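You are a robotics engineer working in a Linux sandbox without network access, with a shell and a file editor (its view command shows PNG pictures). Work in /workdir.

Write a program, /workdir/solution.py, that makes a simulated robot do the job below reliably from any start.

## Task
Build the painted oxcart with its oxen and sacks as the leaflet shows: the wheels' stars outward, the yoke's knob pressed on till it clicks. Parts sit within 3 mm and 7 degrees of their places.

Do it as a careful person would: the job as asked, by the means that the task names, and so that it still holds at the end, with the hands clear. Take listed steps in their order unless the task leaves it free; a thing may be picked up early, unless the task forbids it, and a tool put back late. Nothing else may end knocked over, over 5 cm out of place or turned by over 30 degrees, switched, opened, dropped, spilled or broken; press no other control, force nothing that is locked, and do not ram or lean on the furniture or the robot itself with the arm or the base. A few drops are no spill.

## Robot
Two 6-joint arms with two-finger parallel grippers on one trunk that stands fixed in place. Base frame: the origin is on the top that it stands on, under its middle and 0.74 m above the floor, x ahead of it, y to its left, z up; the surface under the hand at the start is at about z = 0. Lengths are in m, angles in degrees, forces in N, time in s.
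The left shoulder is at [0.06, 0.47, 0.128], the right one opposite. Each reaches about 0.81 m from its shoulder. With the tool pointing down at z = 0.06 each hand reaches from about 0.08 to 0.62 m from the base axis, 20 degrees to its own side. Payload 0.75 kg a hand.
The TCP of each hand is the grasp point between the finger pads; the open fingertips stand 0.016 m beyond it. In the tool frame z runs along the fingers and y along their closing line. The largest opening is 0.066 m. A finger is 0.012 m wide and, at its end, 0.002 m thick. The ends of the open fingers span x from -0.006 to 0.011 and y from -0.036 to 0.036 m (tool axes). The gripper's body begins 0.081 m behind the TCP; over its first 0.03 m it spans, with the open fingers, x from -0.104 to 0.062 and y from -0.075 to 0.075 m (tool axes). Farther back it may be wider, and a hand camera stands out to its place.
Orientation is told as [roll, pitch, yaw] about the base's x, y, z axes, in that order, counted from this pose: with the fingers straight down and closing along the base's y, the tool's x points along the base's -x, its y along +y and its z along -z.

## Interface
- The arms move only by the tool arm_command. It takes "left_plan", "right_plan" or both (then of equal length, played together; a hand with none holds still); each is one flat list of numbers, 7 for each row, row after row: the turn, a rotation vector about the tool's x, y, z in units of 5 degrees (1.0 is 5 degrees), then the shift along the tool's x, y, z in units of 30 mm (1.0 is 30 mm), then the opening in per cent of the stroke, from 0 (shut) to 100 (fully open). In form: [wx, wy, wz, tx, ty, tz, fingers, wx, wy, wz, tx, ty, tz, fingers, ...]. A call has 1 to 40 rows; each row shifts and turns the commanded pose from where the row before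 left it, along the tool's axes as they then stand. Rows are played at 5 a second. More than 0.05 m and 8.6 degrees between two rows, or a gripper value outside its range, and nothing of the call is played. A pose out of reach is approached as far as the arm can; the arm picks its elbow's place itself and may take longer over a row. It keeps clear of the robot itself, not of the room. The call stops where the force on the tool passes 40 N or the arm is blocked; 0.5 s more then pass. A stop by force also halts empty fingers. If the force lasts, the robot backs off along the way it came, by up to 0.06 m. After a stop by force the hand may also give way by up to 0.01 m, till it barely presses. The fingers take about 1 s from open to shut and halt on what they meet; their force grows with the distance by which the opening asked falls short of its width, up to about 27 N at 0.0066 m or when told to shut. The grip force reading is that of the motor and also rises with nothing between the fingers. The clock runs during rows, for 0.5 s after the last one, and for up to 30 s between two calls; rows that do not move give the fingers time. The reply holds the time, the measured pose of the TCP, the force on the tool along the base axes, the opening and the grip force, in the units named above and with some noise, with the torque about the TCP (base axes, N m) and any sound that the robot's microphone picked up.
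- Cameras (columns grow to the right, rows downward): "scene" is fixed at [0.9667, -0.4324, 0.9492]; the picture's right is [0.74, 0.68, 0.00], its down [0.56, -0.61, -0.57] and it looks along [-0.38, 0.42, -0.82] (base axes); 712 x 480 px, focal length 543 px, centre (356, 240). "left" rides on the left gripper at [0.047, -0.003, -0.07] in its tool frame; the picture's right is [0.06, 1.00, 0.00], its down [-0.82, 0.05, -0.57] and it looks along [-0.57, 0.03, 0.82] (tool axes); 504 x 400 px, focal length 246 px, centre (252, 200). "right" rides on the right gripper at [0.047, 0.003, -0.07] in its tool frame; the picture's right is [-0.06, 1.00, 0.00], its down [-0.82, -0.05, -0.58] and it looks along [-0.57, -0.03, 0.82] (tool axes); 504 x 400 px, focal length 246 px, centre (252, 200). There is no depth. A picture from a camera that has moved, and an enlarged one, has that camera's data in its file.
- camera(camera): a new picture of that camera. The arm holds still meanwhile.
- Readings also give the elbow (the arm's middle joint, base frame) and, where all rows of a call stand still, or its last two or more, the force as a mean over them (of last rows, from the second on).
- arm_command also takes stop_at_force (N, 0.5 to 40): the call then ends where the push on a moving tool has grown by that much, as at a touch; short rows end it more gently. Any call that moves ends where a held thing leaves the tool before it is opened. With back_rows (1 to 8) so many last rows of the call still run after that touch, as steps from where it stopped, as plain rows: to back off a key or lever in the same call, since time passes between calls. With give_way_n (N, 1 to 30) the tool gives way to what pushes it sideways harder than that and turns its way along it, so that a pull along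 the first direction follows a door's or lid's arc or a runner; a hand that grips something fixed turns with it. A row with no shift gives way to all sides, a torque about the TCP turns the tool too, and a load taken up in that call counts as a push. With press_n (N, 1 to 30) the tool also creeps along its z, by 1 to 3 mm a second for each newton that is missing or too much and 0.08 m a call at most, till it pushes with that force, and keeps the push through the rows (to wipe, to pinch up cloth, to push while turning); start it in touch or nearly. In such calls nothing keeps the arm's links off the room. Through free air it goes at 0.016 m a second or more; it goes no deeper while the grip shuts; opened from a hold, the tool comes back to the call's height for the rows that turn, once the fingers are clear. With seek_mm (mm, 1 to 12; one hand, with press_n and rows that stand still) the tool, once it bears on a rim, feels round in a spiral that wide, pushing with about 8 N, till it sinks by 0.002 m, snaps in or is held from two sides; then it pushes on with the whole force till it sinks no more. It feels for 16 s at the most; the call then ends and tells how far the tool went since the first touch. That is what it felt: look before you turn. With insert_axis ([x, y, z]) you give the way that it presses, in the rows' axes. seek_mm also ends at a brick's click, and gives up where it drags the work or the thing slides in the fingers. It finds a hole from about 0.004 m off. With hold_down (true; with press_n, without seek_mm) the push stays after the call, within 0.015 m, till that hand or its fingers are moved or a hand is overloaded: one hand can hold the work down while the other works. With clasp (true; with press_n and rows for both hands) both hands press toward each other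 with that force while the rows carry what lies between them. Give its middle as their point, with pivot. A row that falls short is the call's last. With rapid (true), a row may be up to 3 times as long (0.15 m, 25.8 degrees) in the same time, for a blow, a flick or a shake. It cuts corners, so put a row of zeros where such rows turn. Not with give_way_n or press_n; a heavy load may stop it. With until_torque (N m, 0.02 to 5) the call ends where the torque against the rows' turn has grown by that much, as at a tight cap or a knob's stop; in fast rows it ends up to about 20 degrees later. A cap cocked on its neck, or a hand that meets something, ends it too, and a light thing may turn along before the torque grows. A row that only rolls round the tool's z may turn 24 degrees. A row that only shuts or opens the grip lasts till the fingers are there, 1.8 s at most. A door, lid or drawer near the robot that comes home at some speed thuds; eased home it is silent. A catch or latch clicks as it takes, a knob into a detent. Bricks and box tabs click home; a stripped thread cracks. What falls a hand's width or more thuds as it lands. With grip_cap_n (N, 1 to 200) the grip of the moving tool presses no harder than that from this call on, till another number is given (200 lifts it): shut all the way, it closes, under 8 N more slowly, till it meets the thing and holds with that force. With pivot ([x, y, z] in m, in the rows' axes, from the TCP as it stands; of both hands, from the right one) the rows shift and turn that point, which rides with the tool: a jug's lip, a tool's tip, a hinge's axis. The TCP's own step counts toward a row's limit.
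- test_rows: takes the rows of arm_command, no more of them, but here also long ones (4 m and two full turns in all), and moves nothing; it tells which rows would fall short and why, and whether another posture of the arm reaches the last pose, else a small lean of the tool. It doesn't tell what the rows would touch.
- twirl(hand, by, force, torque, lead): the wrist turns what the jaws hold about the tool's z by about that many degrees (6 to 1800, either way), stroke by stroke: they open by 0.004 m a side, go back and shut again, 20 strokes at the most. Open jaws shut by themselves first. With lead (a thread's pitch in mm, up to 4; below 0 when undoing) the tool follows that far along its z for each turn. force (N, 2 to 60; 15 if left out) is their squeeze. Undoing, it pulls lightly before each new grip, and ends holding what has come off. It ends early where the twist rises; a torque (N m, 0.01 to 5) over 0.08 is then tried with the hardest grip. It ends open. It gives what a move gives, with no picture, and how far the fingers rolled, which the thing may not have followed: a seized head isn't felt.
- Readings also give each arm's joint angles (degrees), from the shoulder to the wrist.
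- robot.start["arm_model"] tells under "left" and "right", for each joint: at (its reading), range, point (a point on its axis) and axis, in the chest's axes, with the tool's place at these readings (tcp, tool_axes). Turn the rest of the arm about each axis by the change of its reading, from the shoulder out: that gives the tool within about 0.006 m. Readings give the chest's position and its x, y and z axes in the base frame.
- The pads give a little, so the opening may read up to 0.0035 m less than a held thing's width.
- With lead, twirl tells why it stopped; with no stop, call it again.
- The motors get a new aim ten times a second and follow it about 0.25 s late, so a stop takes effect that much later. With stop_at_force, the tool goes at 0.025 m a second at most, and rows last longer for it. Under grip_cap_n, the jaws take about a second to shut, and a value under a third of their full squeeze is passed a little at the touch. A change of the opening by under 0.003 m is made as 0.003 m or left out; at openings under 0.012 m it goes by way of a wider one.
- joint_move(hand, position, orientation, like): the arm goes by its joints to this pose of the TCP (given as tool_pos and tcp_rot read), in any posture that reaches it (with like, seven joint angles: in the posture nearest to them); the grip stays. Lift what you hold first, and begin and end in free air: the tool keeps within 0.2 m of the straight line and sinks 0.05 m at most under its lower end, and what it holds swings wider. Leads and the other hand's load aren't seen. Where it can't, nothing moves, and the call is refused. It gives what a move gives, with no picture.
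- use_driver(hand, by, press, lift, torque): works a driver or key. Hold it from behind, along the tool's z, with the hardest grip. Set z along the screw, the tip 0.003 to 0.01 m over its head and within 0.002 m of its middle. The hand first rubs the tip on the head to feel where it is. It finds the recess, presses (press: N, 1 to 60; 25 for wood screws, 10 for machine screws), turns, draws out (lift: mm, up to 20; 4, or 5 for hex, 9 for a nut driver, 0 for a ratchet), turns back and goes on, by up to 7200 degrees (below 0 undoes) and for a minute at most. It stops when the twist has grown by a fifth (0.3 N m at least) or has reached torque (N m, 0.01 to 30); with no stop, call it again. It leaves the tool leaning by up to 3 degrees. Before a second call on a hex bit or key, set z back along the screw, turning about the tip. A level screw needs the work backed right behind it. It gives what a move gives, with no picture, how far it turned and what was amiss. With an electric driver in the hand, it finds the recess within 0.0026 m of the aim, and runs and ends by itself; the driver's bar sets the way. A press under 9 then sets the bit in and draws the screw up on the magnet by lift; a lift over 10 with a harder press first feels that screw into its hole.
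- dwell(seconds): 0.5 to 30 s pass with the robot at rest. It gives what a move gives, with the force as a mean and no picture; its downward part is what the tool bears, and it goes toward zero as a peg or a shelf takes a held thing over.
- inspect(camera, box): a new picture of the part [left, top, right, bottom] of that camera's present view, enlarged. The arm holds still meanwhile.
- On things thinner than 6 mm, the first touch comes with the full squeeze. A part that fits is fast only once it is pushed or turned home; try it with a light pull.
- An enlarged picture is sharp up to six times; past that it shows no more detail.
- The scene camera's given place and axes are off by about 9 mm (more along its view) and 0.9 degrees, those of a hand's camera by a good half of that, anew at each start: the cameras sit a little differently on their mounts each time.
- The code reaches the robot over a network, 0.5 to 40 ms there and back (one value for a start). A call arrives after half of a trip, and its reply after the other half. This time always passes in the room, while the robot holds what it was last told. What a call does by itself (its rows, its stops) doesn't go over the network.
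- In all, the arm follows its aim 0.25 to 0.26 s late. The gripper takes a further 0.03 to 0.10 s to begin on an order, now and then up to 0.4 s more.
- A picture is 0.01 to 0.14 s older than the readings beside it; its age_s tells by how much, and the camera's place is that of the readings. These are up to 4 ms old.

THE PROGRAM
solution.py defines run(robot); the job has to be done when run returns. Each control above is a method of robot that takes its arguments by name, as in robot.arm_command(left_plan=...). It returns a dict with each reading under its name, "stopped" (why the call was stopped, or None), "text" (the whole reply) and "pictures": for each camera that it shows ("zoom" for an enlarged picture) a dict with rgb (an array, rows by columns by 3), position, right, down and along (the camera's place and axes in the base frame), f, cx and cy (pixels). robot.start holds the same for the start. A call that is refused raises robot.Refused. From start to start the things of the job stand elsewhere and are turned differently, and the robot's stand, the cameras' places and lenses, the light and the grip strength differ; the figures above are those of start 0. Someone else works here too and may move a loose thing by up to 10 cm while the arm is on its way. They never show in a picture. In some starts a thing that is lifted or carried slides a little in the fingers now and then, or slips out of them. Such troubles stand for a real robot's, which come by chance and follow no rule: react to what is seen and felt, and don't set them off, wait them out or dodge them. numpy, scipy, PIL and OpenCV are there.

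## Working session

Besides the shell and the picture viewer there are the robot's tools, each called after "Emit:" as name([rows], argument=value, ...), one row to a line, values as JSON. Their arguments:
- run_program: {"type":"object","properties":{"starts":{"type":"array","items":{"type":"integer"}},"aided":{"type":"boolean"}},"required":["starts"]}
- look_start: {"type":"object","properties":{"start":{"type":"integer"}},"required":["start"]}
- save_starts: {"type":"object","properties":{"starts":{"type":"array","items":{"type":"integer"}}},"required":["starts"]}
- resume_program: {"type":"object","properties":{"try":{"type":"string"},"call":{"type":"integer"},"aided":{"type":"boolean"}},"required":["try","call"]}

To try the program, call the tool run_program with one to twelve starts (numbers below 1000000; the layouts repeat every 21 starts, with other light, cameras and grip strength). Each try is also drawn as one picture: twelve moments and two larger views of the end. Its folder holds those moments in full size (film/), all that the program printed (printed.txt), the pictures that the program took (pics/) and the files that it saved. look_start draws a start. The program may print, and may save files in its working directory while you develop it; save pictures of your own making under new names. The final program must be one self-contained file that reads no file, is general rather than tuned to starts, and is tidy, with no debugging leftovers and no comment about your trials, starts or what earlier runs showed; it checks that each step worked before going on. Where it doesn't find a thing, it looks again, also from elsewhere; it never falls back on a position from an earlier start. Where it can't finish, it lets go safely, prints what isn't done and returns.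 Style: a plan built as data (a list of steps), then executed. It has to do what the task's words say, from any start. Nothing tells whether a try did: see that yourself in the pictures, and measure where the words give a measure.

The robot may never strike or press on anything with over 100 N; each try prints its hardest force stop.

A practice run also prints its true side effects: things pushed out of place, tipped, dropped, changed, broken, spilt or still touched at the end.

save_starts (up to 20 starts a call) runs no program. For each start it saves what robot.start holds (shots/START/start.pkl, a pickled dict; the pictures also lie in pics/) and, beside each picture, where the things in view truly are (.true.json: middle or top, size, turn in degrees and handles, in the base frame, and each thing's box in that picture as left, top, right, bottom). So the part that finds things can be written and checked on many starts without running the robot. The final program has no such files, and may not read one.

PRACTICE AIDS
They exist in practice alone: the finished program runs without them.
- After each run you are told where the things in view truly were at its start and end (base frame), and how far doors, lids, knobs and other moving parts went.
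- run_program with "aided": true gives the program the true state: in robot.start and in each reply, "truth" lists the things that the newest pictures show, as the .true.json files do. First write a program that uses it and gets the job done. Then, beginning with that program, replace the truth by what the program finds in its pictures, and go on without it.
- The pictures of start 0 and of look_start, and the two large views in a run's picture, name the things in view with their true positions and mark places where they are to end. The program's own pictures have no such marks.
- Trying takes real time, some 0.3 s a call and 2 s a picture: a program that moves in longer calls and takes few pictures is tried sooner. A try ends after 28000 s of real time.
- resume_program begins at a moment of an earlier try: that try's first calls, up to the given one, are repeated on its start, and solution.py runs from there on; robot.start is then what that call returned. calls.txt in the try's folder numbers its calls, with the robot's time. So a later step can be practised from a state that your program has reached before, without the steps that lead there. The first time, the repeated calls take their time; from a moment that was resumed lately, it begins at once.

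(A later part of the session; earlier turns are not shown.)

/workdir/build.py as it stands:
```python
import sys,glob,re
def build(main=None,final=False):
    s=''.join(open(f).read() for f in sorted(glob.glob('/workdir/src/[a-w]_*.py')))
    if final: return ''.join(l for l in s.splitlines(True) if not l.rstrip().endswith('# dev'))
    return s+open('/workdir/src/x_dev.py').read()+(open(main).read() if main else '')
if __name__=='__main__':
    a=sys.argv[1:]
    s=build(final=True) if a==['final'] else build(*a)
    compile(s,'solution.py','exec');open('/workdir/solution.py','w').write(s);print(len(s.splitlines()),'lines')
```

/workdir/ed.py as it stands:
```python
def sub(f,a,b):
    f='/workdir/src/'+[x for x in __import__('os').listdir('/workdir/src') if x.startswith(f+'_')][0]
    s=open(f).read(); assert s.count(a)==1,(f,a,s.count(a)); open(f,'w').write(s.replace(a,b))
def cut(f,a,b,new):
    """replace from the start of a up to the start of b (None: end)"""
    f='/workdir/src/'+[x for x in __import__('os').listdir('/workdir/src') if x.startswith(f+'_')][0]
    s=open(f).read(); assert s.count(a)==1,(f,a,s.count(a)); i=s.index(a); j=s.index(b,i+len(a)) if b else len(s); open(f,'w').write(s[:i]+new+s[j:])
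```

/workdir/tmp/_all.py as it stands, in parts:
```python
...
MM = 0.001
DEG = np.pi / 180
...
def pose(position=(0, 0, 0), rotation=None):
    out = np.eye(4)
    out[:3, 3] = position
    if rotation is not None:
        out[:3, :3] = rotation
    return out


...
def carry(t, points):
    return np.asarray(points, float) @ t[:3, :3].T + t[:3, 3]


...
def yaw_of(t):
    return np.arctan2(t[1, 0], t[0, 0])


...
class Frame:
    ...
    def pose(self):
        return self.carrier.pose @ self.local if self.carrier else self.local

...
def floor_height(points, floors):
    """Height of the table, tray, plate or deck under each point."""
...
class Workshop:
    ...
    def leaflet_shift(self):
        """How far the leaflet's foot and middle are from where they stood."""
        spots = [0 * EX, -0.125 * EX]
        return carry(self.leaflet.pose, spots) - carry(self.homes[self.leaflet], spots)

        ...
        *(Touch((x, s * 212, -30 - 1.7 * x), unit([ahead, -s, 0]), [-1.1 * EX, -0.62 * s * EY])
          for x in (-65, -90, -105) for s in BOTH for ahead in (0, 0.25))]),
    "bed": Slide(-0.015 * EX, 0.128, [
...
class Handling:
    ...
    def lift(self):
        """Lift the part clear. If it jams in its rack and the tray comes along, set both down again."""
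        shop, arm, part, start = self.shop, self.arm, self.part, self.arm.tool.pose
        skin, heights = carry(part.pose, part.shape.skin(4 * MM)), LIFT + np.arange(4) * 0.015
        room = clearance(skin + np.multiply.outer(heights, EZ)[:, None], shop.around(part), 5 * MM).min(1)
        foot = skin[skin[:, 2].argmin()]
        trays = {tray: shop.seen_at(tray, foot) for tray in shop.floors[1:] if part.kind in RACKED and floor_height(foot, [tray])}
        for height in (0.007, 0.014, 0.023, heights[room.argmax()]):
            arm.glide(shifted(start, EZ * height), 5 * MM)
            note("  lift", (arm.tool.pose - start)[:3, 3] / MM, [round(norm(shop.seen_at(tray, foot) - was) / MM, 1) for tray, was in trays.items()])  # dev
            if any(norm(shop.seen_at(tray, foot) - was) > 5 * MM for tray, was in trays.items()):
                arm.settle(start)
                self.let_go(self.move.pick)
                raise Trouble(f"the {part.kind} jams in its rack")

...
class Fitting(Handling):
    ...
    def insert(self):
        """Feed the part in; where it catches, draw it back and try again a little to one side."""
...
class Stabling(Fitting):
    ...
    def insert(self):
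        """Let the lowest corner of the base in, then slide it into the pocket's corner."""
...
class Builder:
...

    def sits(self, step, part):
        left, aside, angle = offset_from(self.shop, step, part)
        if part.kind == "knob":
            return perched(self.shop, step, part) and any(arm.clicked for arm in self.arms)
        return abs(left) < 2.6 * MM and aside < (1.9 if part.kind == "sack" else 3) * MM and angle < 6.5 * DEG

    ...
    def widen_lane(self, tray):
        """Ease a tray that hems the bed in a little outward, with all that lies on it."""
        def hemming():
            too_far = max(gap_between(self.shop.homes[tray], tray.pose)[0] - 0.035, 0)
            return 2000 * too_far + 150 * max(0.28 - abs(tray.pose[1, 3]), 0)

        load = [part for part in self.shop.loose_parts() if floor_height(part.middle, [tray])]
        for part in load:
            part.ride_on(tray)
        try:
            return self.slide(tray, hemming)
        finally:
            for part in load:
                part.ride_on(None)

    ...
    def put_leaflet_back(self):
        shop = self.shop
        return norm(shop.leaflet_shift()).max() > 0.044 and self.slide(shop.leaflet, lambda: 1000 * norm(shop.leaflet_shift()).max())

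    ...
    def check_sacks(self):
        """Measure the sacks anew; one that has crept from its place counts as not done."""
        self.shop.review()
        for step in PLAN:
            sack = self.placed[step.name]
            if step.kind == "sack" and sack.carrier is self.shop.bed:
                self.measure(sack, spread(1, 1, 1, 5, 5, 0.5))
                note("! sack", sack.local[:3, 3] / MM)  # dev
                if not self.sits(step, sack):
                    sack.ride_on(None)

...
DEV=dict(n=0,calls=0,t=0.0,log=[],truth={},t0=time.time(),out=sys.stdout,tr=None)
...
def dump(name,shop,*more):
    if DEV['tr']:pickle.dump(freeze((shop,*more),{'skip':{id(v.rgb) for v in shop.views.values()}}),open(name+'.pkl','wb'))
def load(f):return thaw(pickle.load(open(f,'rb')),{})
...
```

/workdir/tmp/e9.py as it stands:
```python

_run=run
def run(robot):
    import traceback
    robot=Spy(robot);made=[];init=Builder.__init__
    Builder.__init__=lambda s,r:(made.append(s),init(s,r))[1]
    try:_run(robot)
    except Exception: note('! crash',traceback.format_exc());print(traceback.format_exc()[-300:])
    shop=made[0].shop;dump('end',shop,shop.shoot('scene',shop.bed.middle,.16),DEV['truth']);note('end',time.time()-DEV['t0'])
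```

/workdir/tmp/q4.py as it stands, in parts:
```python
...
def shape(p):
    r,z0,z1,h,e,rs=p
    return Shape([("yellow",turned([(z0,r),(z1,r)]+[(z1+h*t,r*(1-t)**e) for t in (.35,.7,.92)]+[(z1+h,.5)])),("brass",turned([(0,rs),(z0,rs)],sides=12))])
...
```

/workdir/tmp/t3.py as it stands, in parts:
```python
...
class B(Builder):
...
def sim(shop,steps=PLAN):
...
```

Emit:
run_program(starts=[22], aided=true)

```text
start 22: the program ran to its end; ended at 783 s after 836 calls; force stops 0; side effects: none; picture: runs/037_start22/film.png
truly, at the start (base frame, m): oxcart bed middle [0.512, -0.006, 0.056], turned 88.0 degrees; oxcart wheel middle [0.417, -0.414, 0.061], turned -92.0 degrees; linchpin middle [0.434, -0.284, 0.025], turned 4.0 degrees; grooved stake middle [0.523, -0.353, 0.045], turned 89.0 degrees; grooved stake middle [0.524, -0.293, 0.045], turned 89.0 degrees; cart side middle [0.418, -0.341, 0.034], turned 179.0 degrees; cart gate middle [0.38, -0.24, 0.04], turned 89.0 degrees; toy coffee sack middle [0.456, -0.217, 0.044], turned -159.0 degrees; white ox middle [0.597, -0.219, 0.05], turned -57.0 degrees; oxcart wheel middle [0.422, 0.402, 0.061], turned -87.0 degrees; linchpin middle [0.485, 0.446, 0.015], turned -55.0 degrees; grooved stake middle [0.53, 0.342, 0.045], turned 92.0 degrees; grooved stake middle [0.532, 0.282, 0.045], turned 92.0 degrees; cart side middle [0.425, 0.328, 0.034], turned -178.0 degrees; cart gate middle [0.389, 0.227, 0.04], turned 92.0 degrees; toy coffee sack middle [0.476, 0.266, 0.044], turned 65.0 degrees
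truly, at the end (base frame, m): oxcart bed middle [0.415, -0.002, 0.056], turned 93.0 degrees; oxcart wheel middle [0.417, -0.414, 0.061], turned -94.0 degrees; linchpin middle [0.434, -0.284, 0.025], turned 4.0 degrees; grooved stake middle [0.523, -0.353, 0.045], turned 89.0 degrees; grooved stake middle [0.524, -0.293, 0.045], turned 89.0 degrees; cart side middle [0.418, -0.341, 0.034], turned 179.0 degrees; cart gate middle [0.38, -0.24, 0.04], turned 89.0 degrees; toy coffee sack middle [0.456, -0.217, 0.044], turned -159.0 degrees; white ox middle [0.504, -0.038, 0.057], turned 93.0 degrees; oxcart wheel middle [0.422, 0.402, 0.061], turned -87.0 degrees; linchpin middle [0.485, 0.446, 0.015], turned -55.0 degrees; grooved stake middle [0.396, 0.037, 0.112], turned 3.0 degrees; grooved stake middle [0.28, 0.032, 0.112], turned 1.0 degrees; cart side middle [0.339, 0.034, 0.116], turned 2.0 degrees; cart gate middle [0.389, 0.227, 0.04], turned 92.0 degrees; toy coffee sack middle [0.366, -0.006, 0.126], turned 35.0 degrees
The oxcart is built.
```

```bash
cd /workdir; cat tmp/t3all.txt; grep -E "lift|slide|try|STEP|TROUBLE|!|left at" runs/037_start22/out.txt | cut -c1-170
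```

```text
0  H8 sacR0+1> l(-33,-2) b(-75,1) b(4,-33) whiR4+2> lf32 33
1  l(3,-90) l(-33,-0) b(-90,3) b(-25,-3) whiR0+0> knoL1+0> l(2,90) lf25 47
2  l(-33,-1) b(-75,3) yokR7+2 lf32 34
3  H9 blaR0+0> l(-33,-3) b(-90,-3) b(6,50) whiR1+0> H9 knoL4+0> lf32 55
4  l(-33,1) l(0,-40) b(-90,5) yokR5+2 l(-0,40) lf34 43
5  l(-33,-0) b(-75,7) b(-12,1) gatL3+3 b(-2,-33)whi8@40,2,177 b(-1,25)bla8@41,0,-177 blaL1+0> lf33 89
6  l(-33,2) b(-90,-1) blaL2+0> knoL1+0> lf33 32
7  l(-33,1) l(1,-40) b(-75,2) b(3,-33) blaL1+0> yokR4+3 l(-0,40) lf30 35
8  l(-1,-90) l(-33,1) l(1,-25) b(-33,1) whiR1+0> b(-1,-50) b(-0,-12)whi7@40,2,179 blaL2+2> yokR6+1 l(-2,90) lf41 64
9  l(2,-60) l(-33,-1) b(-50,3) b(-59,12) b(-9,-90)whi10@47,4,-6 whiR1+1> blaL2+0> b(6,-50)yok13@48,-3,7 yokR5+2 knoL5+0> knoL4+5 l(1,40) lf39 72
10  l(-0,-90) l(-33,1) b(-75,-5) b(-33,2) whiR2+0> blaL3+0> l(-4,90) lf39 33
11  l(-2,-90) l(-3,-90) l(-25,1) t(-0,-40) b(-75,-2) b(-11,-59) b(-25,1) clear b(0,-40)whi27@46,5,0 whiR6+0> blaL2+0> b(-0,60)yok8@46,1,0 yokR0+0> yokR5+4 knoL4+3 l(0,12) lf173 120
12  l(1,-75) l(-33,0) b(-90,-2) b(-10,-74) whiR1+0> knoL2+0> l(-4,75) lf37 51
13  l(-9,-90) l(-40,4) l(0,-25) b(-71,24) b(-19,-57) b(7,39)sta6@43,2,171 b(-2,-33)sid5@43,5,176 b(-1,90)gat28@44,2,-179 b(1,-50)sac7@44,11,-179 whiR1+0> l(0,90) lf43 102
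14  l(-33,1) l(-0,-40) b(-73,-16) b(-10,49) b(-2,25)bla8@40,0,-176 blaL0+0> knoL0+0> l(10,39) lf24 74
15  l(-33,-1) b(-75,8) whiR9+2 yokR4+3 knoL2+0> lf32 36
16  l(-33,-4) l(6,-60) b(-90,0) b(-25,-4) whiR1+0> blaL0+1> yokR5+5 l(-5,60) lf30 52
17  l(-33,-1) b(-75,-3) lf32 23
19  l(-49,-9) l(4,-50) b(-89,11) b(2,-50) whiR6+2> blaL1+0> yokR5+4 knoL1+0> l(-3,50) lf31 67
[131 157] ! push leaflet left [-65.  212.   80.5] [  2.2  -89.97   0.  ] 26.26 [-0.5  -0.42 -0.75] [ 0.58  0.49 -0.66]
[165 186] ! push leaflet left [-14. 135.  28.] [-25.    -0.11   0.  ] 22.61 [-0.04 -0.08 -1.  ] [ 0.5   0.86 -0.09]
[187 204] ! push bed left [-6. 30. 78.] [-89.9    4.18   0.  ] 6.01 [-0.16 -0.89 -0.42] [ 0.07  0.42 -0.91]
[221 239] ! push bed right [ -6. -30.  78.] [-11.98  -0.77   0.  ] 1.54 [-0.08  0.48 -0.87] [-0.15  0.86  0.48]
[242 266] STEP GET front left stake  L 0.63 z [ 0.02 -0.5  -0.87] x [-0.03  0.87 -0.5 ]
[264 293]   lift [-0.64  0.73  6.14] [np.float64(0.3)]
[267 294]   lift [-1.09  1.44 13.89] [np.float64(0.6)]
[270 296]   lift [-0.65  1.22 23.73] [np.float64(0.6)]
[273 297]   lift [-0.35 -0.18 35.77] [np.float64(0.5)]
[278 297] STEP PUT front left stake  L 0.44 z [ 0.01 -0.49 -0.87] x [-0.02  0.87 -0.49]
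[304 314] try 1 0.12 [0.07 0.18 0.  ] [ 0.91  0.39 -0.3 ] in hand [ 0.97  0.95  1.09  0.49 -0.3  -0.91]
[313 320] left at [ 0.09  0.09 -0.05 -0.05  0.48 -0.26]
[321 320] STEP GET rear left stake  L 0.27 z [ 0.01 -0.17 -0.98] x [-0.04  0.98 -0.17]
[342 339]   lift [ 1.04 -0.49  6.54] [np.float64(0.1)]
[345 340]   lift [ 1.97  0.17 17.13] [np.float64(0.2)]
[348 341]   lift [-0.11  0.26 24.4 ] [np.float64(0.2)]
[351 342]   lift [-0.42 -0.78 36.85] [np.float64(0.2)]
[356 342] STEP PUT rear left stake  L 0.23 z [ 0.01 -0.18 -0.98] x [-0.03  0.98 -0.18]
[384 362] try 1 0.08 [-0.24  0.37  0.  ] [0.38 0.2  0.44] in hand [ 0.07 -0.1   0.9   0.24 -0.14 -0.63]
[393 368] left at [-0.18 -0.14  0.78 -0.03  0.25 -0.04]
[401 368] STEP GET left side  L 0.84 z [ 0.5   0.02 -0.87] x [0.87 0.03 0.5 ]
[415 384]   lift [-1.42 -0.81  5.64] []
[416 384]   lift [-0.92  0.7  14.86] []
[417 385]   lift [ 0.23 -0.1  21.97] []
[418 386]   lift [-0.37 -0.23 33.58] []
[421 386] STEP PUT left side  L 0.73 z [ 0.5   0.03 -0.87] x [0.87 0.02 0.5 ]
[455 416] try 1 0.23 [-0.36  0.37  0.  ] [ 0.47 -0.43 -0.39] in hand [ 1.38 -0.94  0.82 -2.03 -1.72  0.2 ]
[463 422] left at [ 0.28  0.11 -0.06 -0.04  0.65 -0.03]
[473 422] STEP GET front sack  L 1.15 z [ 0.27 -0.42 -0.87] x [-0.46  0.73 -0.5 ]
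[488 441]   lift [-0.91  0.98  5.65] []
[489 442]   lift [-0.6  -1.38 13.49] []
[490 443]   lift [-0.72 -0.04 23.01] []
[491 444]   lift [-0.64  0.04 35.33] []
[495 444] STEP PUT front sack  L 0.79 z [ 0.26 -0.43 -0.87] x [-0.46  0.73 -0.5 ]
[519 465] try 1 -0.23 [ 0.8  -0.48 -0.  ] [-0.46  0.34  0.38] in hand [ 0.1   0.69 -0.07  0.88 -0.17 -0.73]
[528 474] left at [-0.15 -0.12  0.31  0.95 -0.93 -0.32]
[536 474] STEP GET white ox STOP white ox R 4.29 z [ 0.47  0.17 -0.87] x [-0.81 -0.3  -0.5 ]
[553 501]   lift [-0.91 -0.05  2.4 ] []
[554 502]   lift [-0.08  0.8  12.12] []
[555 504]   lift [ 0.12  1.14 22.01] []
[556 505]   lift [-1.08 -0.06 33.74] []
[559 505] STEP PUT white ox STOP white ox R 4.1 z [ 0.46  0.16 -0.87] x [-0.82 -0.29 -0.49]
[578 521] try 1 0.81 [ 1.07  0.   -0.  ] [ 0.04 -0.09  0.14] in hand [-0.29  0.07  0.25 -0.2   0.4   0.07]
[586 527] left at [ 0.06  0.37  0.15  0.95 -0.24  0.92]
[590 527] STEP GET white ox  R 1.08 z [ 0.39  0.16 -0.91] x [ 0.92 -0.02  0.39]
[603 541]   lift [-0.32 -0.46  6.41] []
[604 542]   lift [ 0.55  0.32 13.82] []
[605 543]   lift [-0.02 -0.09 22.83] []
[606 544]   lift [ 0.74  0.37 34.86] []
[609 544] STEP PUT white ox  R 0.65 z [ 0.39  0.16 -0.91] x [ 0.92 -0.02  0.39]
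[625 565]   slide 4.87 [ 1.74  0.92 -0.  ] [ 0.3  -0.33 -0.27] [ 9.3 11.1 -2.5]
[626 566]   slide 4.37 [ 1.4   0.81 -0.  ] [ 0.08 -0.23 -0.06] [12.2 14.8 -1. ]
[627 567]   slide 4.76 [ 2.69  1.15 -0.  ] [ 0.2  -0.42  0.19] [13.6 15.5  0. ]
[639 575] try 0 0.14 [ 3.32  0.3  -0.  ] [ 0.42 -1.94 -0.77] in hand [-1.25  2.03  0.63  2.19  1.34 -0.13] [-1. -1.  0.]
[647 581] left at [-0.65 -0.77 -0.22  0.74 -1.48  0.97]
[661 598] ! sack [-46.6   -1.38  92.03]
[679 616] ! sack [-46.58  -1.42  92.02]
[697 634] ! sack [-46.6   -1.48  92.07]
[715 651] ! sack [-46.54  -1.44  92.15]
[724 660] STEP GET front sack  R 0.47 z [ 0.16  0.3  -0.94] x [-0.44 -0.83 -0.34]
[741 685]   lift [-0.33 -0.71  4.98] []
[742 686]   lift [-0.29 -0.37 15.46] []
[743 687]   lift [ 0.24  0.29 22.87] []
[744 688]   lift [-0.1  -0.73 34.4 ] []
[748 688] STEP PUT front sack  R 3.6 z [ 0.16  0.32 -0.93] x [-0.44 -0.82 -0.35]
[772 713] try 1 0.44 [ 0.09 -0.68 -0.  ] [ 0.3   0.05 -0.08] in hand [-0.2  -0.72  0.07 -0.38  0.14 -0.33]
[781 722] left at [ 0.4   0.19 -0.02 -0.7  -0.64 -0.03]
[795 740] ! sack [-48.12  -1.02  92.02]
[800 748] ! push leaflet right [-105.  -212.   148.5] [-6.2  89.79 -0.06] 31.79 [-0.5   0.42 -0.75] [-0.58  0.49  0.66]
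```

```bash
cd /workdir && grep -n -A12 "^def floor_height" src/*.py | cut -c1-200; cat > tmp/t14.py <<'E'
from L import *
sys.path.insert(0,'tmp')
import t3
shop=load('tmp/lay11.pkl')[0]
lf=[b for b in shop.things if b.kind=='leaflet'][0]
def st():
    for b in (*shop.floors,lf):print(b.kind,b.pose[:2,3]/MM,round(yaw_of(b.pose)/DEG,1), 'ext',carry(b.pose,b.shape.points).min(0)[:2]/MM,carry(b.pose,b.shape.points).max(0)[:2]/MM)
st()
print(t3.sim(shop));st()
print(shop.leaflet_shift()/MM)
DEV['tr']=1;dump('tmp/end11',shop)
E
./py tmp/t14.py
```

```text
src/e_find.py:66:def floor_height(points, floors):
src/e_find.py-67-    """Height of the table, tray, plate or deck under each point."""
src/e_find.py-68-    height = np.zeros(np.shape(points)[:-1])
src/e_find.py-69-    for body in floors:
src/e_find.py-70-        local = carry(inv(body.pose), points)[..., :2]
src/e_find.py-71-        for low, high in zip(body.shape.lows, body.shape.highs):
src/e_find.py-72-            if (high - low)[:2].min() > 0.08:
src/e_find.py-73-                over = ((local > low[:2]) & (local < high[:2])).all(-1) & (points[..., 2] > high[2])
src/e_find.py-74-                height = np.maximum(height, over * high[2])
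src/e_find.py-75-    return height
src/e_find.py-76-
src/e_find.py-77-
src/e_find.py-78-def rest_rotations(kind, step):
bed [539.49 113.09] 1.3 ext [383.6   21.65] [695.37 204.52]
left tray [464.08 419.79] 2.6 ext [390.44 242.46] [711.21 535.09]
right tray [ 448.86 -231.  ] -0.2 ext [ 379.5  -336.44] [688.96 -56.36]
leaflet [339.84 197.83] -1.2 ext [ 85.65 -12.63] [344.12 411.86]
 l(-2,-90) l(-3,-90) l(-25,1) t(-0,-40) b(-75,-2) b(-11,-59) b(-25,1) clear b(0,-40)whi27@46,5,0 whiR6+0> blaL2+0> b(-0,60)yok8@46,1,0 yokR0+0> yokR5+4 knoL4+3 l(0,12) lf173
bed [472.41  38.06] -11.3 ext [304.45 -78.12] [640.36 154.24]
left tray [464.08 419.79] 2.6 ext [390.44 242.46] [711.21 535.09]
right tray [ 445.54 -265.37] -3.2 ext [ 370.77 -383.27] [694.46 -87.37]
leaflet [310.34  29.44] -0.2 ext [  59.5  -181.06] [311.2  240.56]
[[ -29.5  -168.39    0.  ]
 [ -29.53 -170.42    0.  ]]
```

```bash
cd /workdir && cat > tmp/ed2.py <<'E'
from ed import *
sub('i','for ahead in (0, 0.25))','for ahead in (0, 0.25, -0.12))')
sub('j','floor_height(foot, [tray])','floor_height(part.middle, [tray])')
sub('k','def sits(self, step, part):','def sits(self, step, part, slack=0.0):')
sub('k','aside < (1.9 if part.kind == "sack" else 3) * MM and','aside - slack < (1.8 if part.kind == "sack" else 3) * MM and')
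sub('k','if not self.sits(step, sack):','if not self.sits(step, sack, 0.4 * MM):')
E
PYTHONPATH=. python3 tmp/ed2.py; cat > tmp/t15.py <<'E'
from L import *
sys.path.insert(0,'tmp')
import t3
shop=load('tmp/end11.pkl')[0];h=shop.homes
b=t3.B(shop);shop.homes=h
while b.put_leaflet_back():pass
print(b.o,shop.leaflet_shift()/MM)
E
./py tmp/t15.py
```

```text
 l(-10,89) l(1,90) [[-29.88   7.02   0.  ]
 [-29.79  10.07   0.  ]]
```

```bash
cd /workdir && grep -c "0.25, -0.12" src/i_move.py && python3 build.py tmp/e9.py && rm -rf tmp/src_038 && cp -r src tmp/src_038 && python3 -c "import ast;ast.parse(open('solution.py').read())"
```

```text
1
2491 lines
```

Emit:
run_program(starts=[23,25,27,35,37,38,40,41,45,47,50,55], aided=true)

```text
start 23: the program ran to its end; ended at 2508 s after 2392 calls; force stops 0; side effects: none; picture: runs/038_start23/film.png
truly, at the start (base frame, m): oxcart bed middle [0.494, 0.015, 0.056], turned 88.0 degrees; oxcart wheel middle [0.395, -0.409, 0.061], turned -96.0 degrees; linchpin middle [0.546, -0.366, 0.025], turned -16.0 degrees; grooved stake middle [0.507, -0.358, 0.045], turned 83.0 degrees; grooved stake middle [0.514, -0.299, 0.045], turned 83.0 degrees; cart side middle [0.403, -0.336, 0.034], turned 173.0 degrees; cart gate middle [0.375, -0.232, 0.04], turned 83.0 degrees; toy coffee sack middle [0.502, -0.191, 0.044], turned 8.0 degrees; white ox middle [0.646, -0.208, 0.05], turned 176.0 degrees; oxcart wheel middle [0.416, 0.41, 0.061], turned -90.0 degrees; linchpin middle [0.486, 0.154, 0.015], turned 167.0 degrees; grooved stake middle [0.523, 0.35, 0.045], turned 92.0 degrees; grooved stake middle [0.525, 0.29, 0.045], turned 92.0 degrees; cart side middle [0.418, 0.336, 0.034], turned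 -178.0 degrees; cart gate middle [0.381, 0.235, 0.04], turned 92.0 degrees; toy coffee sack middle [0.655, 0.294, 0.044], turned 142.0 degrees
truly, at the end (base frame, m): oxcart bed middle [0.426, -0.002, 0.056], turned 88.0 degrees; oxcart wheel middle [0.349, -0.064, 0.068], turned -2.0 degrees; linchpin middle [0.348, -0.079, 0.074], turned 57.0 degrees; grooved stake middle [0.408, -0.041, 0.112], turned 178.0 degrees; grooved stake middle [0.292, -0.038, 0.112], turned 177.0 degrees; cart side middle [0.35, -0.04, 0.116], turned 179.0 degrees; cart gate middle [0.409, -0.001, 0.122], turned 88.0 degrees; toy coffee sack middle [0.377, 0.0, 0.126], turned 70.0 degrees; white ox middle [0.512, -0.045, 0.057], turned 89.0 degrees; oxcart wheel middle [0.353, 0.064, 0.068], turned 178.0 degrees; linchpin middle [0.354, 0.08, 0.074], turned 116.0 degrees; grooved stake middle [0.41, 0.039, 0.112], turned -2.0 degrees; grooved stake middle [0.294, 0.042, 0.112], turned -2.0 degrees; cart side middle [0.352, 0.041, 0.116], turned 178.0 degrees; cart gate middle [0.293, 0.002, 0.122], turned 89.0 degrees; toy coffee sack middle [0.325, 0.003, 0.126], turned 67.0 degrees
The oxcart is built.

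start 25: the program ran to its end; ended at 2476 s after 2405 calls; force stops 2, the hardest at 40 N; side effects: none; picture: runs/038_start25/film.png
truly, at the start (base frame, m): oxcart bed middle [0.476, 0.036, 0.056], turned 87.0 degrees; oxcart wheel middle [0.399, -0.365, 0.061], turned -88.0 degrees; linchpin middle [0.337, -0.318, 0.025], turned -94.0 degrees; grooved stake middle [0.5, -0.296, 0.045], turned 93.0 degrees; grooved stake middle [0.497, -0.236, 0.045], turned 93.0 degrees; cart side middle [0.395, -0.291, 0.034], turned -177.0 degrees; cart gate middle [0.35, -0.194, 0.04], turned 93.0 degrees; toy coffee sack middle [0.436, -0.209, 0.044], turned 37.0 degrees; white ox middle [0.573, -0.159, 0.05], turned -169.0 degrees; oxcart wheel middle [0.408, 0.457, 0.061], turned -83.0 degrees; linchpin middle [0.635, 0.279, 0.025], turned -167.0 degrees; grooved stake middle [0.521, 0.407, 0.045], turned 97.0 degrees; grooved stake middle [0.528, 0.348, 0.045], turned 97.0 degrees; cart side middle [0.418, 0.384, 0.034], turned -173.0 degrees; cart gate middle [0.39, 0.28, 0.04], turned 97.0 degrees; toy coffee sack middle [0.464, 0.317, 0.044], turned 94.0 degrees
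truly, at the end (base frame, m): oxcart bed middle [0.408, -0.012, 0.056], turned 94.0 degrees; oxcart wheel middle [0.338, -0.082, 0.068], turned -176.0 degrees; grooved stake middle [0.279, -0.062, 0.112], turned -176.0 degrees; grooved stake middle [0.394, -0.053, 0.112], turned -176.0 degrees; cart side middle [0.337, -0.057, 0.116], turned 4.0 degrees; cart gate middle [0.276, -0.022, 0.122], turned 94.0 degrees; toy coffee sack middle [0.307, -0.02, 0.126], turned 120.0 degrees; white ox middle [0.498, -0.045, 0.057], turned 94.0 degrees; oxcart wheel middle [0.328, 0.047, 0.068], turned -176.0 degrees; linchpin middle [0.328, 0.062, 0.074], turned 128.0 degrees; grooved stake middle [0.388, 0.026, 0.112], turned 5.0 degrees; grooved stake middle [0.273, 0.018, 0.112], turned 4.0 degrees; cart side middle [0.331, 0.022, 0.116], turned -176.0 degrees; cart gate middle [0.391, -0.013, 0.122], turned 94.0 degrees; toy coffee sack middle [0.362, -0.016, 0.126], turned 45.0 degrees; black ox middle [0.492, 0.035, 0.057], turned 94.0 degrees
The oxcart is built.

start 27: the program ran to its end; ended at 1860 s after 2021 calls; force stops 0; side effects: none; picture: runs/038_start27/film.png
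truly, at the start (base frame, m): oxcart bed middle [0.497, 0.019, 0.056], turned 91.0 degrees; oxcart wheel middle [0.415, -0.408, 0.061], turned -91.0 degrees; linchpin middle [0.557, -0.342, 0.025], turned 54.0 degrees; grooved stake middle [0.52, -0.345, 0.045], turned 90.0 degrees; grooved stake middle [0.52, -0.285, 0.045], turned 90.0 degrees; cart side middle [0.415, -0.335, 0.034], turned -180.0 degrees; cart gate middle [0.375, -0.235, 0.04], turned 90.0 degrees; toy coffee sack middle [0.474, -0.189, 0.044], turned 87.0 degrees; white ox middle [0.598, -0.173, 0.05], turned 143.0 degrees; oxcart wheel middle [0.435, 0.409, 0.061], turned -92.0 degrees; linchpin middle [0.649, 0.408, 0.025], turned -76.0 degrees; grooved stake middle [0.539, 0.344, 0.045], turned 89.0 degrees; grooved stake middle [0.538, 0.284, 0.045], turned 89.0 degrees; cart side middle [0.434, 0.336, 0.034], turned 179.0 degrees; cart gate middle [0.392, 0.237, 0.04], turned 89.0 degrees; toy coffee sack middle [0.594, 0.397, 0.044], turned 84.0 degrees
truly, at the end (base frame, m): oxcart bed middle [0.406, 0.041, 0.056], turned 88.0 degrees; oxcart wheel middle [0.328, -0.019, 0.068], turned 178.0 degrees; linchpin middle [0.328, -0.036, 0.074], turned 133.0 degrees; grooved stake middle [0.271, 0.007, 0.112], turned 177.0 degrees; grooved stake middle [0.387, 0.002, 0.112], turned 178.0 degrees; cart side middle [0.329, 0.004, 0.116], turned -3.0 degrees; cart gate middle [0.274, 0.047, 0.122], turned 88.0 degrees; toy coffee sack middle [0.307, 0.046, 0.126], turned 139.0 degrees; white ox middle [0.491, -0.002, 0.057], turned 88.0 degrees; oxcart wheel middle [0.333, 0.108, 0.069], turned -2.0 degrees; linchpin middle [0.334, 0.124, 0.074], turned 174.0 degrees; grooved stake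 middle [0.391, 0.082, 0.112], turned -2.0 degrees; grooved stake middle [0.275, 0.086, 0.112], turned -2.0 degrees; cart side middle [0.333, 0.084, 0.116], turned 178.0 degrees; cart gate middle [0.388, 0.041, 0.122], turned 87.0 degrees; toy coffee sack middle [0.358, 0.044, 0.126], turned 37.0 degrees
The oxcart is built.

start 35: the program ran to its end; ended at 2021 s after 2046 calls; force stops 0; side effects: none; picture: runs/038_start35/film.png
truly, at the start (base frame, m): oxcart bed middle [0.471, -0.019, 0.056], turned -79.0 degrees; oxcart wheel middle [0.402, -0.409, 0.061], turned -93.0 degrees; linchpin middle [0.558, -0.393, 0.025], turned -52.0 degrees; grooved stake middle [0.508, -0.347, 0.045], turned 89.0 degrees; grooved stake middle [0.508, -0.287, 0.045], turned 89.0 degrees; cart side middle [0.403, -0.335, 0.034], turned 179.0 degrees; cart gate middle [0.364, -0.235, 0.04], turned 89.0 degrees; toy coffee sack middle [0.439, -0.231, 0.044], turned 89.0 degrees; white ox middle [0.55, -0.198, 0.05], turned -82.0 degrees; oxcart wheel middle [0.412, 0.414, 0.061], turned -88.0 degrees; linchpin middle [0.402, 0.259, 0.025], turned -109.0 degrees; grooved stake middle [0.518, 0.352, 0.045], turned 91.0 degrees; grooved stake middle [0.518, 0.292, 0.045], turned 91.0 degrees; cart side middle [0.413, 0.341, 0.034], turned -179.0 degrees; cart gate middle [0.374, 0.24, 0.04], turned 91.0 degrees; toy coffee sack middle [0.478, 0.243, 0.044], turned 84.0 degrees
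truly, at the end (base frame, m): oxcart bed middle [0.42, 0.005, 0.056], turned -99.0 degrees; oxcart wheel middle [0.484, -0.07, 0.068], turned 171.0 degrees; linchpin middle [0.482, -0.086, 0.074], turned -16.0 degrees; grooved stake middle [0.431, -0.038, 0.112], turned 171.0 degrees; grooved stake middle [0.545, -0.056, 0.112], turned -9.0 degrees; cart side middle [0.488, -0.046, 0.116], turned -9.0 degrees; cart gate middle [0.55, -0.017, 0.122], turned 81.0 degrees; toy coffee sack middle [0.519, -0.012, 0.126], turned 60.0 degrees; white ox middle [0.34, 0.057, 0.057], turned -99.0 degrees; oxcart wheel middle [0.504, 0.056, 0.069], turned -9.0 degrees; linchpin middle [0.507, 0.072, 0.074], turned 1.0 degrees; grooved stake middle [0.557, 0.023, 0.112], turned 81.0 degrees; grooved stake middle [0.443, 0.041, 0.112], turned 81.0 degrees; cart side middle [0.499, 0.032, 0.116], turned -9.0 degrees; cart gate middle [0.437, 0.001, 0.122], turned 81.0 degrees; toy coffee sack middle [0.469, -0.003, 0.126], turned -49.0 degrees
The oxcart is built.

start 37: the program ran to its end; ended at 2000 s after 2079 calls; force stops 0; side effects: none; picture: runs/038_start37/film.png
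truly, at the start (base frame, m): oxcart bed middle [0.547, -0.018, 0.056], turned 90.0 degrees; oxcart wheel middle [0.472, -0.419, 0.061], turned -83.0 degrees; linchpin middle [0.472, -0.285, 0.025], turned -23.0 degrees; grooved stake middle [0.566, -0.341, 0.045], turned 98.0 degrees; grooved stake middle [0.558, -0.281, 0.045], turned 98.0 degrees; cart side middle [0.461, -0.346, 0.034], turned -172.0 degrees; cart gate middle [0.407, -0.253, 0.04], turned 98.0 degrees; toy coffee sack middle [0.506, -0.23, 0.044], turned 12.0 degrees; white ox middle [0.604, -0.191, 0.05], turned -99.0 degrees; oxcart wheel middle [0.48, 0.388, 0.061], turned -86.0 degrees; linchpin middle [0.496, 0.246, 0.025], turned -88.0 degrees; grooved stake middle [0.587, 0.329, 0.045], turned 92.0 degrees; grooved stake middle [0.589, 0.269, 0.045], turned 92.0 degrees; cart side middle [0.482, 0.315, 0.034], turned -178.0 degrees; cart gate middle [0.446, 0.213, 0.04], turned 92.0 degrees; toy coffee sack middle [0.544, 0.165, 0.044], turned 146.0 degrees
truly, at the end (base frame, m): oxcart bed middle [0.428, -0.003, 0.056], turned 88.0 degrees; oxcart wheel middle [0.351, -0.064, 0.068], turned -2.0 degrees; linchpin middle [0.351, -0.08, 0.074], turned -9.0 degrees; grooved stake middle [0.41, -0.042, 0.112], turned 178.0 degrees; grooved stake middle [0.294, -0.038, 0.112], turned 176.0 degrees; cart side middle [0.353, -0.041, 0.116], turned 178.0 degrees; cart gate middle [0.411, -0.001, 0.122], turned 89.0 degrees; toy coffee sack middle [0.381, -0.001, 0.126], turned 29.0 degrees; white ox middle [0.515, -0.045, 0.057], turned 88.0 degrees; oxcart wheel middle [0.356, 0.064, 0.069], turned 178.0 degrees; linchpin middle [0.357, 0.079, 0.074], turned -155.0 degrees; grooved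 stake middle [0.413, 0.038, 0.112], turned -2.0 degrees; grooved stake middle [0.297, 0.042, 0.112], turned -2.0 degrees; cart side middle [0.355, 0.04, 0.116], turned 178.0 degrees; cart gate middle [0.296, 0.003, 0.122], turned 88.0 degrees; toy coffee sack middle [0.325, 0.001, 0.126], turned 96.0 degrees
The oxcart is built.

start 38: the program ran to its end; ended at 2185 s after 2124 calls; force stops 0; side effects: none; picture: runs/038_start38/film.png
truly, at the start (base frame, m): oxcart bed middle [0.503, 0.015, 0.056], turned 93.0 degrees; oxcart wheel middle [0.415, -0.408, 0.061], turned -92.0 degrees; linchpin middle [0.328, -0.315, 0.015], turned 62.0 degrees; grooved stake middle [0.52, -0.345, 0.045], turned 90.0 degrees; grooved stake middle [0.52, -0.285, 0.045], turned 90.0 degrees; cart side middle [0.415, -0.335, 0.034], turned -180.0 degrees; cart gate middle [0.375, -0.235, 0.04], turned 90.0 degrees; toy coffee sack middle [0.431, -0.271, 0.044], turned -161.0 degrees; white ox middle [0.613, -0.241, 0.05], turned 134.0 degrees; oxcart wheel middle [0.422, 0.416, 0.061], turned -90.0 degrees; linchpin middle [0.518, 0.381, 0.025], turned 91.0 degrees; grooved stake middle [0.525, 0.349, 0.045], turned 89.0 degrees; grooved stake middle [0.524, 0.289, 0.045], turned 89.0 degrees; cart side middle [0.42, 0.342, 0.034], turned 179.0 degrees; cart gate middle [0.378, 0.243, 0.04], turned 89.0 degrees; toy coffee sack middle [0.467, 0.175, 0.044], turned -109.0 degrees
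truly, at the end (base frame, m): oxcart bed middle [0.417, 0.017, 0.056], turned 88.0 degrees; oxcart wheel middle [0.34, -0.045, 0.068], turned 178.0 degrees; grooved stake middle [0.399, -0.023, 0.112], turned 178.0 degrees; grooved stake middle [0.283, -0.02, 0.112], turned 178.0 degrees; cart side middle [0.342, -0.022, 0.116], turned 178.0 degrees; cart gate middle [0.285, 0.02, 0.122], turned 88.0 degrees; toy coffee sack middle [0.317, 0.021, 0.126], turned -95.0 degrees; white ox middle [0.504, -0.025, 0.057], turned 88.0 degrees; oxcart wheel middle [0.344, 0.082, 0.069], turned 178.0 degrees; linchpin middle [0.345, 0.098, 0.074], turned 44.0 degrees; grooved stake middle [0.401, 0.057, 0.112], turned 88.0 degrees; grooved stake middle [0.285, 0.061, 0.112], turned 0.0 degrees; cart side middle [0.344, 0.059, 0.116], turned 179.0 degrees; cart gate middle [0.4, 0.016, 0.122], turned 89.0 degrees; toy coffee sack middle [0.369, 0.02, 0.126], turned -155.0 degrees; black ox middle [0.506, 0.054, 0.057], turned 88.0 degrees
The oxcart is built.

start 40: the program ran to its end; ended at 1910 s after 2048 calls; force stops 0; side effects: none; picture: runs/038_start40/film.png
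truly, at the start (base frame, m): oxcart bed middle [0.543, 0.062, 0.056], turned 84.0 degrees; oxcart wheel middle [0.461, -0.357, 0.061], turned -89.0 degrees; linchpin middle [0.566, -0.356, 0.027], turned 89.0 degrees; grooved stake middle [0.568, -0.296, 0.045], turned 89.0 degrees; grooved stake middle [0.569, -0.236, 0.045], turned 89.0 degrees; cart side middle [0.463, -0.284, 0.034], turned 179.0 degrees; cart gate middle [0.425, -0.183, 0.04], turned 89.0 degrees; toy coffee sack middle [0.583, -0.152, 0.044], turned -101.0 degrees; white ox middle [0.693, -0.129, 0.05], turned -10.0 degrees; oxcart wheel middle [0.458, 0.465, 0.061], turned -90.0 degrees; grooved stake middle [0.564, 0.403, 0.045], turned 91.0 degrees; grooved stake middle [0.565, 0.343, 0.045], turned 91.0 degrees; cart side middle [0.459, 0.391, 0.034], turned -179.0 degrees; cart gate middle [0.42, 0.291, 0.04], turned 91.0 degrees; toy coffee sack middle [0.649, 0.486, 0.044], turned 96.0 degrees; black ox middle [0.65, 0.275, 0.05], turned -70.0 degrees
truly, at the end (base frame, m): oxcart bed middle [0.428, 0.035, 0.056], turned 91.0 degrees; oxcart wheel middle [0.355, -0.03, 0.068], turned -179.0 degrees; linchpin middle [0.354, -0.047, 0.074], turned 135.0 degrees; grooved stake middle [0.412, -0.006, 0.112], turned -179.0 degrees; grooved stake middle [0.296, -0.008, 0.112], turned -180.0 degrees; cart side middle [0.354, -0.007, 0.116], turned -178.0 degrees; cart gate middle [0.296, 0.033, 0.122], turned 91.0 degrees; toy coffee sack middle [0.326, 0.032, 0.126], turned -84.0 degrees; white ox middle [0.517, -0.003, 0.057], turned 92.0 degrees; oxcart wheel middle [0.352, 0.097, 0.069], turned 1.0 degrees; linchpin middle [0.352, 0.113, 0.074], turned -84.0 degrees; grooved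 stake middle [0.411, 0.074, 0.112], turned 1.0 degrees; grooved stake middle [0.294, 0.072, 0.112], turned 1.0 degrees; cart side middle [0.352, 0.073, 0.116], turned -179.0 degrees; cart gate middle [0.411, 0.034, 0.122], turned 91.0 degrees; toy coffee sack middle [0.38, 0.031, 0.126], turned 23.0 degrees
The oxcart is built.

start 41: the program ran to its end; ended at 2018 s after 1978 calls; force stops 0; side effects: none; picture: runs/038_start41/film.png
truly, at the start (base frame, m): oxcart bed middle [0.538, 0.009, 0.056], turned 91.0 degrees; oxcart wheel middle [0.465, -0.409, 0.061], turned -90.0 degrees; linchpin middle [0.377, -0.336, 0.015], turned 85.0 degrees; grooved stake middle [0.57, -0.345, 0.045], turned 90.0 degrees; grooved stake middle [0.57, -0.285, 0.045], turned 90.0 degrees; cart side middle [0.465, -0.335, 0.034], turned -180.0 degrees; cart gate middle [0.425, -0.235, 0.04], turned 90.0 degrees; toy coffee sack middle [0.53, -0.232, 0.044], turned -172.0 degrees; white ox middle [0.662, -0.213, 0.05], turned -49.0 degrees; oxcart wheel middle [0.474, 0.399, 0.061], turned -88.0 degrees; linchpin middle [0.523, 0.176, 0.025], turned 20.0 degrees; grooved stake middle [0.581, 0.339, 0.045], turned 92.0 degrees; grooved stake middle [0.583, 0.279, 0.045], turned 92.0 degrees; cart side middle [0.477, 0.326, 0.034], turned -178.0 degrees; cart gate middle [0.44, 0.224, 0.04], turned 92.0 degrees; toy coffee sack middle [0.499, 0.242, 0.044], turned 41.0 degrees
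truly, at the end (base frame, m): oxcart bed middle [0.466, 0.004, 0.056], turned 83.0 degrees; grooved stake middle [0.444, -0.034, 0.112], turned 173.0 degrees; grooved stake middle [0.329, -0.02, 0.112], turned 173.0 degrees; cart side middle [0.387, -0.027, 0.116], turned -6.0 degrees; cart gate middle [0.449, 0.007, 0.122], turned 83.0 degrees; toy coffee sack middle [0.419, 0.009, 0.126], turned -127.0 degrees; white ox middle [0.548, -0.046, 0.057], turned 83.0 degrees; oxcart wheel middle [0.399, 0.076, 0.068], turned -7.0 degrees; linchpin middle [0.401, 0.092, 0.074], turned -64.0 degrees; grooved stake middle [0.339, 0.06, 0.112], turned -7.0 degrees; grooved stake middle [0.454, 0.046, 0.112], turned 84.0 degrees; cart side middle [0.397, 0.052, 0.116], turned 173.0 degrees; cart gate middle [0.335, 0.019, 0.122], turned 83.0 degrees; toy coffee sack middle [0.366, 0.017, 0.126], turned 34.0 degrees; black ox middle [0.559, 0.032, 0.057], turned 83.0 degrees; ox yoke middle [0.58, -0.011, 0.099], turned 83.0 degrees
The oxcart is built.

start 45: the program ran to its end; ended at 3626 s after 3015 calls; force stops 0; side effects: none; picture: runs/038_start45/film.png
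truly, at the start (base frame, m): oxcart bed middle [0.505, -0.018, 0.056], turned 91.0 degrees; oxcart wheel middle [0.415, -0.409, 0.061], turned -91.0 degrees; linchpin middle [0.339, -0.376, 0.015], turned 36.0 degrees; grooved stake middle [0.52, -0.345, 0.045], turned 90.0 degrees; grooved stake middle [0.52, -0.285, 0.045], turned 90.0 degrees; cart side middle [0.415, -0.335, 0.034], turned -180.0 degrees; cart gate middle [0.375, -0.235, 0.04], turned 90.0 degrees; toy coffee sack middle [0.469, -0.178, 0.044], turned 6.0 degrees; white ox middle [0.569, -0.188, 0.05], turned -130.0 degrees; oxcart wheel middle [0.434, 0.414, 0.061], turned -92.0 degrees; linchpin middle [0.451, 0.23, 0.025], turned -104.0 degrees; grooved stake middle [0.535, 0.345, 0.045], turned 87.0 degrees; grooved stake middle [0.532, 0.285, 0.045], turned 87.0 degrees; cart side middle [0.43, 0.341, 0.034], turned 177.0 degrees; cart gate middle [0.384, 0.243, 0.04], turned 87.0 degrees; toy coffee sack middle [0.612, 0.288, 0.044], turned -93.0 degrees
truly, at the end (base frame, m): oxcart bed middle [0.429, -0.019, 0.056], turned 98.0 degrees; oxcart wheel middle [0.363, -0.093, 0.068], turned 8.0 degrees; linchpin middle [0.366, -0.108, 0.074], turned 113.0 degrees; grooved stake middle [0.418, -0.06, 0.112], turned 98.0 degrees; grooved stake middle [0.302, -0.076, 0.112], turned -172.0 degrees; cart side middle [0.361, -0.068, 0.116], turned -172.0 degrees; cart gate middle [0.412, -0.021, 0.122], turned 98.0 degrees; toy coffee sack middle [0.383, -0.022, 0.126], turned 128.0 degrees; white ox middle [0.521, -0.046, 0.057], turned 98.0 degrees; oxcart wheel middle [0.346, 0.035, 0.068], turned 8.0 degrees; linchpin middle [0.344, 0.051, 0.074], turned -141.0 degrees; grooved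 stake middle [0.292, 0.003, 0.112], turned 8.0 degrees; grooved stake middle [0.407, 0.019, 0.112], turned 7.0 degrees; cart side middle [0.348, 0.011, 0.116], turned 8.0 degrees; cart gate middle [0.297, -0.036, 0.122], turned 98.0 degrees; toy coffee sack middle [0.328, -0.031, 0.126], turned -39.0 degrees
The oxcart is built.

start 47: the program ran to its end; ended at 2140 s after 2114 calls; force stops 0; side effects: none; picture: runs/038_start47/film.png
truly, at the start (base frame, m): oxcart bed middle [0.478, 0.02, 0.056], turned -96.0 degrees; oxcart wheel middle [0.351, -0.388, 0.061], turned -101.0 degrees; linchpin middle [0.436, -0.377, 0.025], turned 76.0 degrees; grooved stake middle [0.464, -0.341, 0.045], turned 81.0 degrees; grooved stake middle [0.474, -0.282, 0.045], turned 81.0 degrees; cart side middle [0.362, -0.315, 0.034], turned 171.0 degrees; cart gate middle [0.338, -0.21, 0.04], turned 81.0 degrees; toy coffee sack middle [0.425, -0.209, 0.044], turned 131.0 degrees; white ox middle [0.529, -0.181, 0.05], turned -158.0 degrees; oxcart wheel middle [0.415, 0.409, 0.061], turned -90.0 degrees; linchpin middle [0.602, 0.414, 0.025], turned 118.0 degrees; grooved stake middle [0.52, 0.345, 0.045], turned 90.0 degrees; grooved stake middle [0.52, 0.285, 0.045], turned 90.0 degrees; cart side middle [0.415, 0.335, 0.034], turned -180.0 degrees; cart gate middle [0.375, 0.235, 0.04], turned 90.0 degrees; toy coffee sack middle [0.499, 0.185, 0.044], turned 67.0 degrees
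truly, at the end (base frame, m): oxcart bed middle [0.422, 0.006, 0.056], turned -92.0 degrees; oxcart wheel middle [0.495, -0.06, 0.069], turned 177.0 degrees; linchpin middle [0.494, -0.076, 0.074], turned 24.0 degrees; grooved stake middle [0.553, -0.039, 0.112], turned -2.0 degrees; grooved stake middle [0.438, -0.035, 0.112], turned 88.0 degrees; cart side middle [0.496, -0.037, 0.116], turned 178.0 degrees; cart gate middle [0.439, 0.004, 0.122], turned 89.0 degrees; toy coffee sack middle [0.468, 0.004, 0.126], turned -130.0 degrees; white ox middle [0.335, 0.048, 0.057], turned -92.0 degrees; oxcart wheel middle [0.499, 0.067, 0.068], turned -2.0 degrees; linchpin middle [0.5, 0.083, 0.074], turned 30.0 degrees; grooved stake middle [0.44, 0.045, 0.112], turned -2.0 degrees; grooved stake middle [0.556, 0.041, 0.112], turned 88.0 degrees; cart side middle [0.497, 0.043, 0.116], turned -2.0 degrees; cart gate middle [0.554, 0.0, 0.122], turned 88.0 degrees; toy coffee sack middle [0.523, 0.001, 0.126], turned 2.0 degrees
The oxcart is built.

start 50: the program ran to its end; ended at 1960 s after 2060 calls; force stops 0; side effects: none; picture: runs/038_start50/film.png
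truly, at the start (base frame, m): oxcart bed middle [0.435, 0.067, 0.056], turned -91.0 degrees; oxcart wheel middle [0.369, -0.356, 0.061], turned -93.0 degrees; grooved stake middle [0.473, -0.292, 0.045], turned 90.0 degrees; grooved stake middle [0.473, -0.232, 0.045], turned 90.0 degrees; cart side middle [0.368, -0.283, 0.034], turned -180.0 degrees; cart gate middle [0.327, -0.183, 0.04], turned 90.0 degrees; toy coffee sack middle [0.408, -0.21, 0.044], turned 103.0 degrees; white ox middle [0.504, -0.117, 0.05], turned 31.0 degrees; oxcart wheel middle [0.364, 0.459, 0.061], turned -87.0 degrees; linchpin middle [0.415, 0.495, 0.015], turned -20.0 degrees; grooved stake middle [0.47, 0.397, 0.045], turned 91.0 degrees; grooved stake middle [0.471, 0.337, 0.045], turned 91.0 degrees; cart side middle [0.365, 0.385, 0.034], turned -179.0 degrees; cart gate middle [0.327, 0.285, 0.04], turned 91.0 degrees; toy coffee sack middle [0.419, 0.215, 0.044], turned -59.0 degrees; black ox middle [0.54, 0.264, 0.05], turned 91.0 degrees
truly, at the end (base frame, m): oxcart bed middle [0.422, 0.051, 0.056], turned -84.0 degrees; oxcart wheel middle [0.503, -0.005, 0.069], turned -173.0 degrees; linchpin middle [0.504, -0.021, 0.074], turned 81.0 degrees; grooved stake middle [0.558, 0.024, 0.112], turned 96.0 degrees; grooved stake middle [0.443, 0.013, 0.112], turned 96.0 degrees; cart side middle [0.5, 0.019, 0.116], turned 6.0 degrees; cart gate middle [0.439, 0.052, 0.122], turned -84.0 degrees; toy coffee sack middle [0.469, 0.055, 0.126], turned -89.0 degrees; white ox middle [0.331, 0.082, 0.057], turned -84.0 degrees; oxcart wheel middle [0.49, 0.122, 0.068], turned 6.0 degrees; linchpin middle [0.489, 0.138, 0.074], turned -96.0 degrees; grooved stake middle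 [0.435, 0.092, 0.112], turned 6.0 degrees; grooved stake middle [0.55, 0.104, 0.112], turned 6.0 degrees; cart side middle [0.492, 0.098, 0.116], turned 5.0 degrees; cart gate middle [0.554, 0.063, 0.122], turned -84.0 degrees; toy coffee sack middle [0.522, 0.063, 0.126], turned 61.0 degrees
The oxcart is built.

start 55: the program ran to its end; ended at 1461 s after 1218 calls; force stops 0; side effects: none; picture: runs/038_start55/film.png
truly, at the start (base frame, m): oxcart bed middle [0.525, 0.04, 0.056], turned -108.0 degrees; oxcart wheel middle [0.465, -0.358, 0.061], turned -91.0 degrees; linchpin middle [0.617, -0.285, 0.025], turned -136.0 degrees; grooved stake middle [0.57, -0.295, 0.045], turned 90.0 degrees; grooved stake middle [0.57, -0.235, 0.045], turned 90.0 degrees; cart side middle [0.465, -0.285, 0.034], turned -180.0 degrees; cart gate middle [0.425, -0.185, 0.04], turned 90.0 degrees; toy coffee sack middle [0.484, -0.217, 0.044], turned -137.0 degrees; white ox middle [0.662, -0.189, 0.05], turned -87.0 degrees; oxcart wheel middle [0.465, 0.459, 0.061], turned -92.0 degrees; linchpin middle [0.481, 0.207, 0.015], turned 156.0 degrees; grooved stake middle [0.57, 0.395, 0.045], turned 90.0 degrees; grooved stake middle [0.57, 0.335, 0.045], turned 90.0 degrees; cart side middle [0.465, 0.385, 0.034], turned -180.0 degrees; cart gate middle [0.425, 0.285, 0.04], turned 90.0 degrees; toy coffee sack middle [0.64, 0.44, 0.044], turned -69.0 degrees
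truly, at the end (base frame, m): oxcart bed middle [0.451, 0.076, 0.056], turned -97.0 degrees; oxcart wheel middle [0.517, -0.001, 0.068], turned 173.0 degrees; grooved stake middle [0.57, -0.295, 0.045], turned 90.0 degrees; grooved stake middle [0.57, -0.235, 0.045], turned 90.0 degrees; cart side middle [0.465, -0.285, 0.034], turned -180.0 degrees; cart gate middle [0.425, -0.185, 0.04], turned 90.0 degrees; toy coffee sack middle [0.484, -0.217, 0.044], turned -137.0 degrees; white ox middle [0.662, -0.189, 0.05], turned -87.0 degrees; oxcart wheel middle [0.31, 0.46, 0.009], turned 12.0 degrees; linchpin middle [0.481, 0.206, 0.015], turned 155.0 degrees; grooved stake middle [0.57, 0.394, 0.045], turned 90.0 degrees; grooved stake middle [0.57, 0.334, 0.045], turned 90.0 degrees; cart side middle [0.465, 0.383, 0.034], turned -180.0 degrees; cart gate middle [0.425, 0.283, 0.04], turned 90.0 degrees; toy coffee sack middle [0.639, 0.439, 0.044], turned -69.0 degrees; black ox middle [0.701, 0.28, 0.05], turned -161.0 degrees
Not done: right wheel, left linchpin, right linchpin, front left stake, front right stake, rear left stake, rear right stake, left side, right side, front gate, rear gate, front sack, rear sack, white ox, black ox, yoke, knob.
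```

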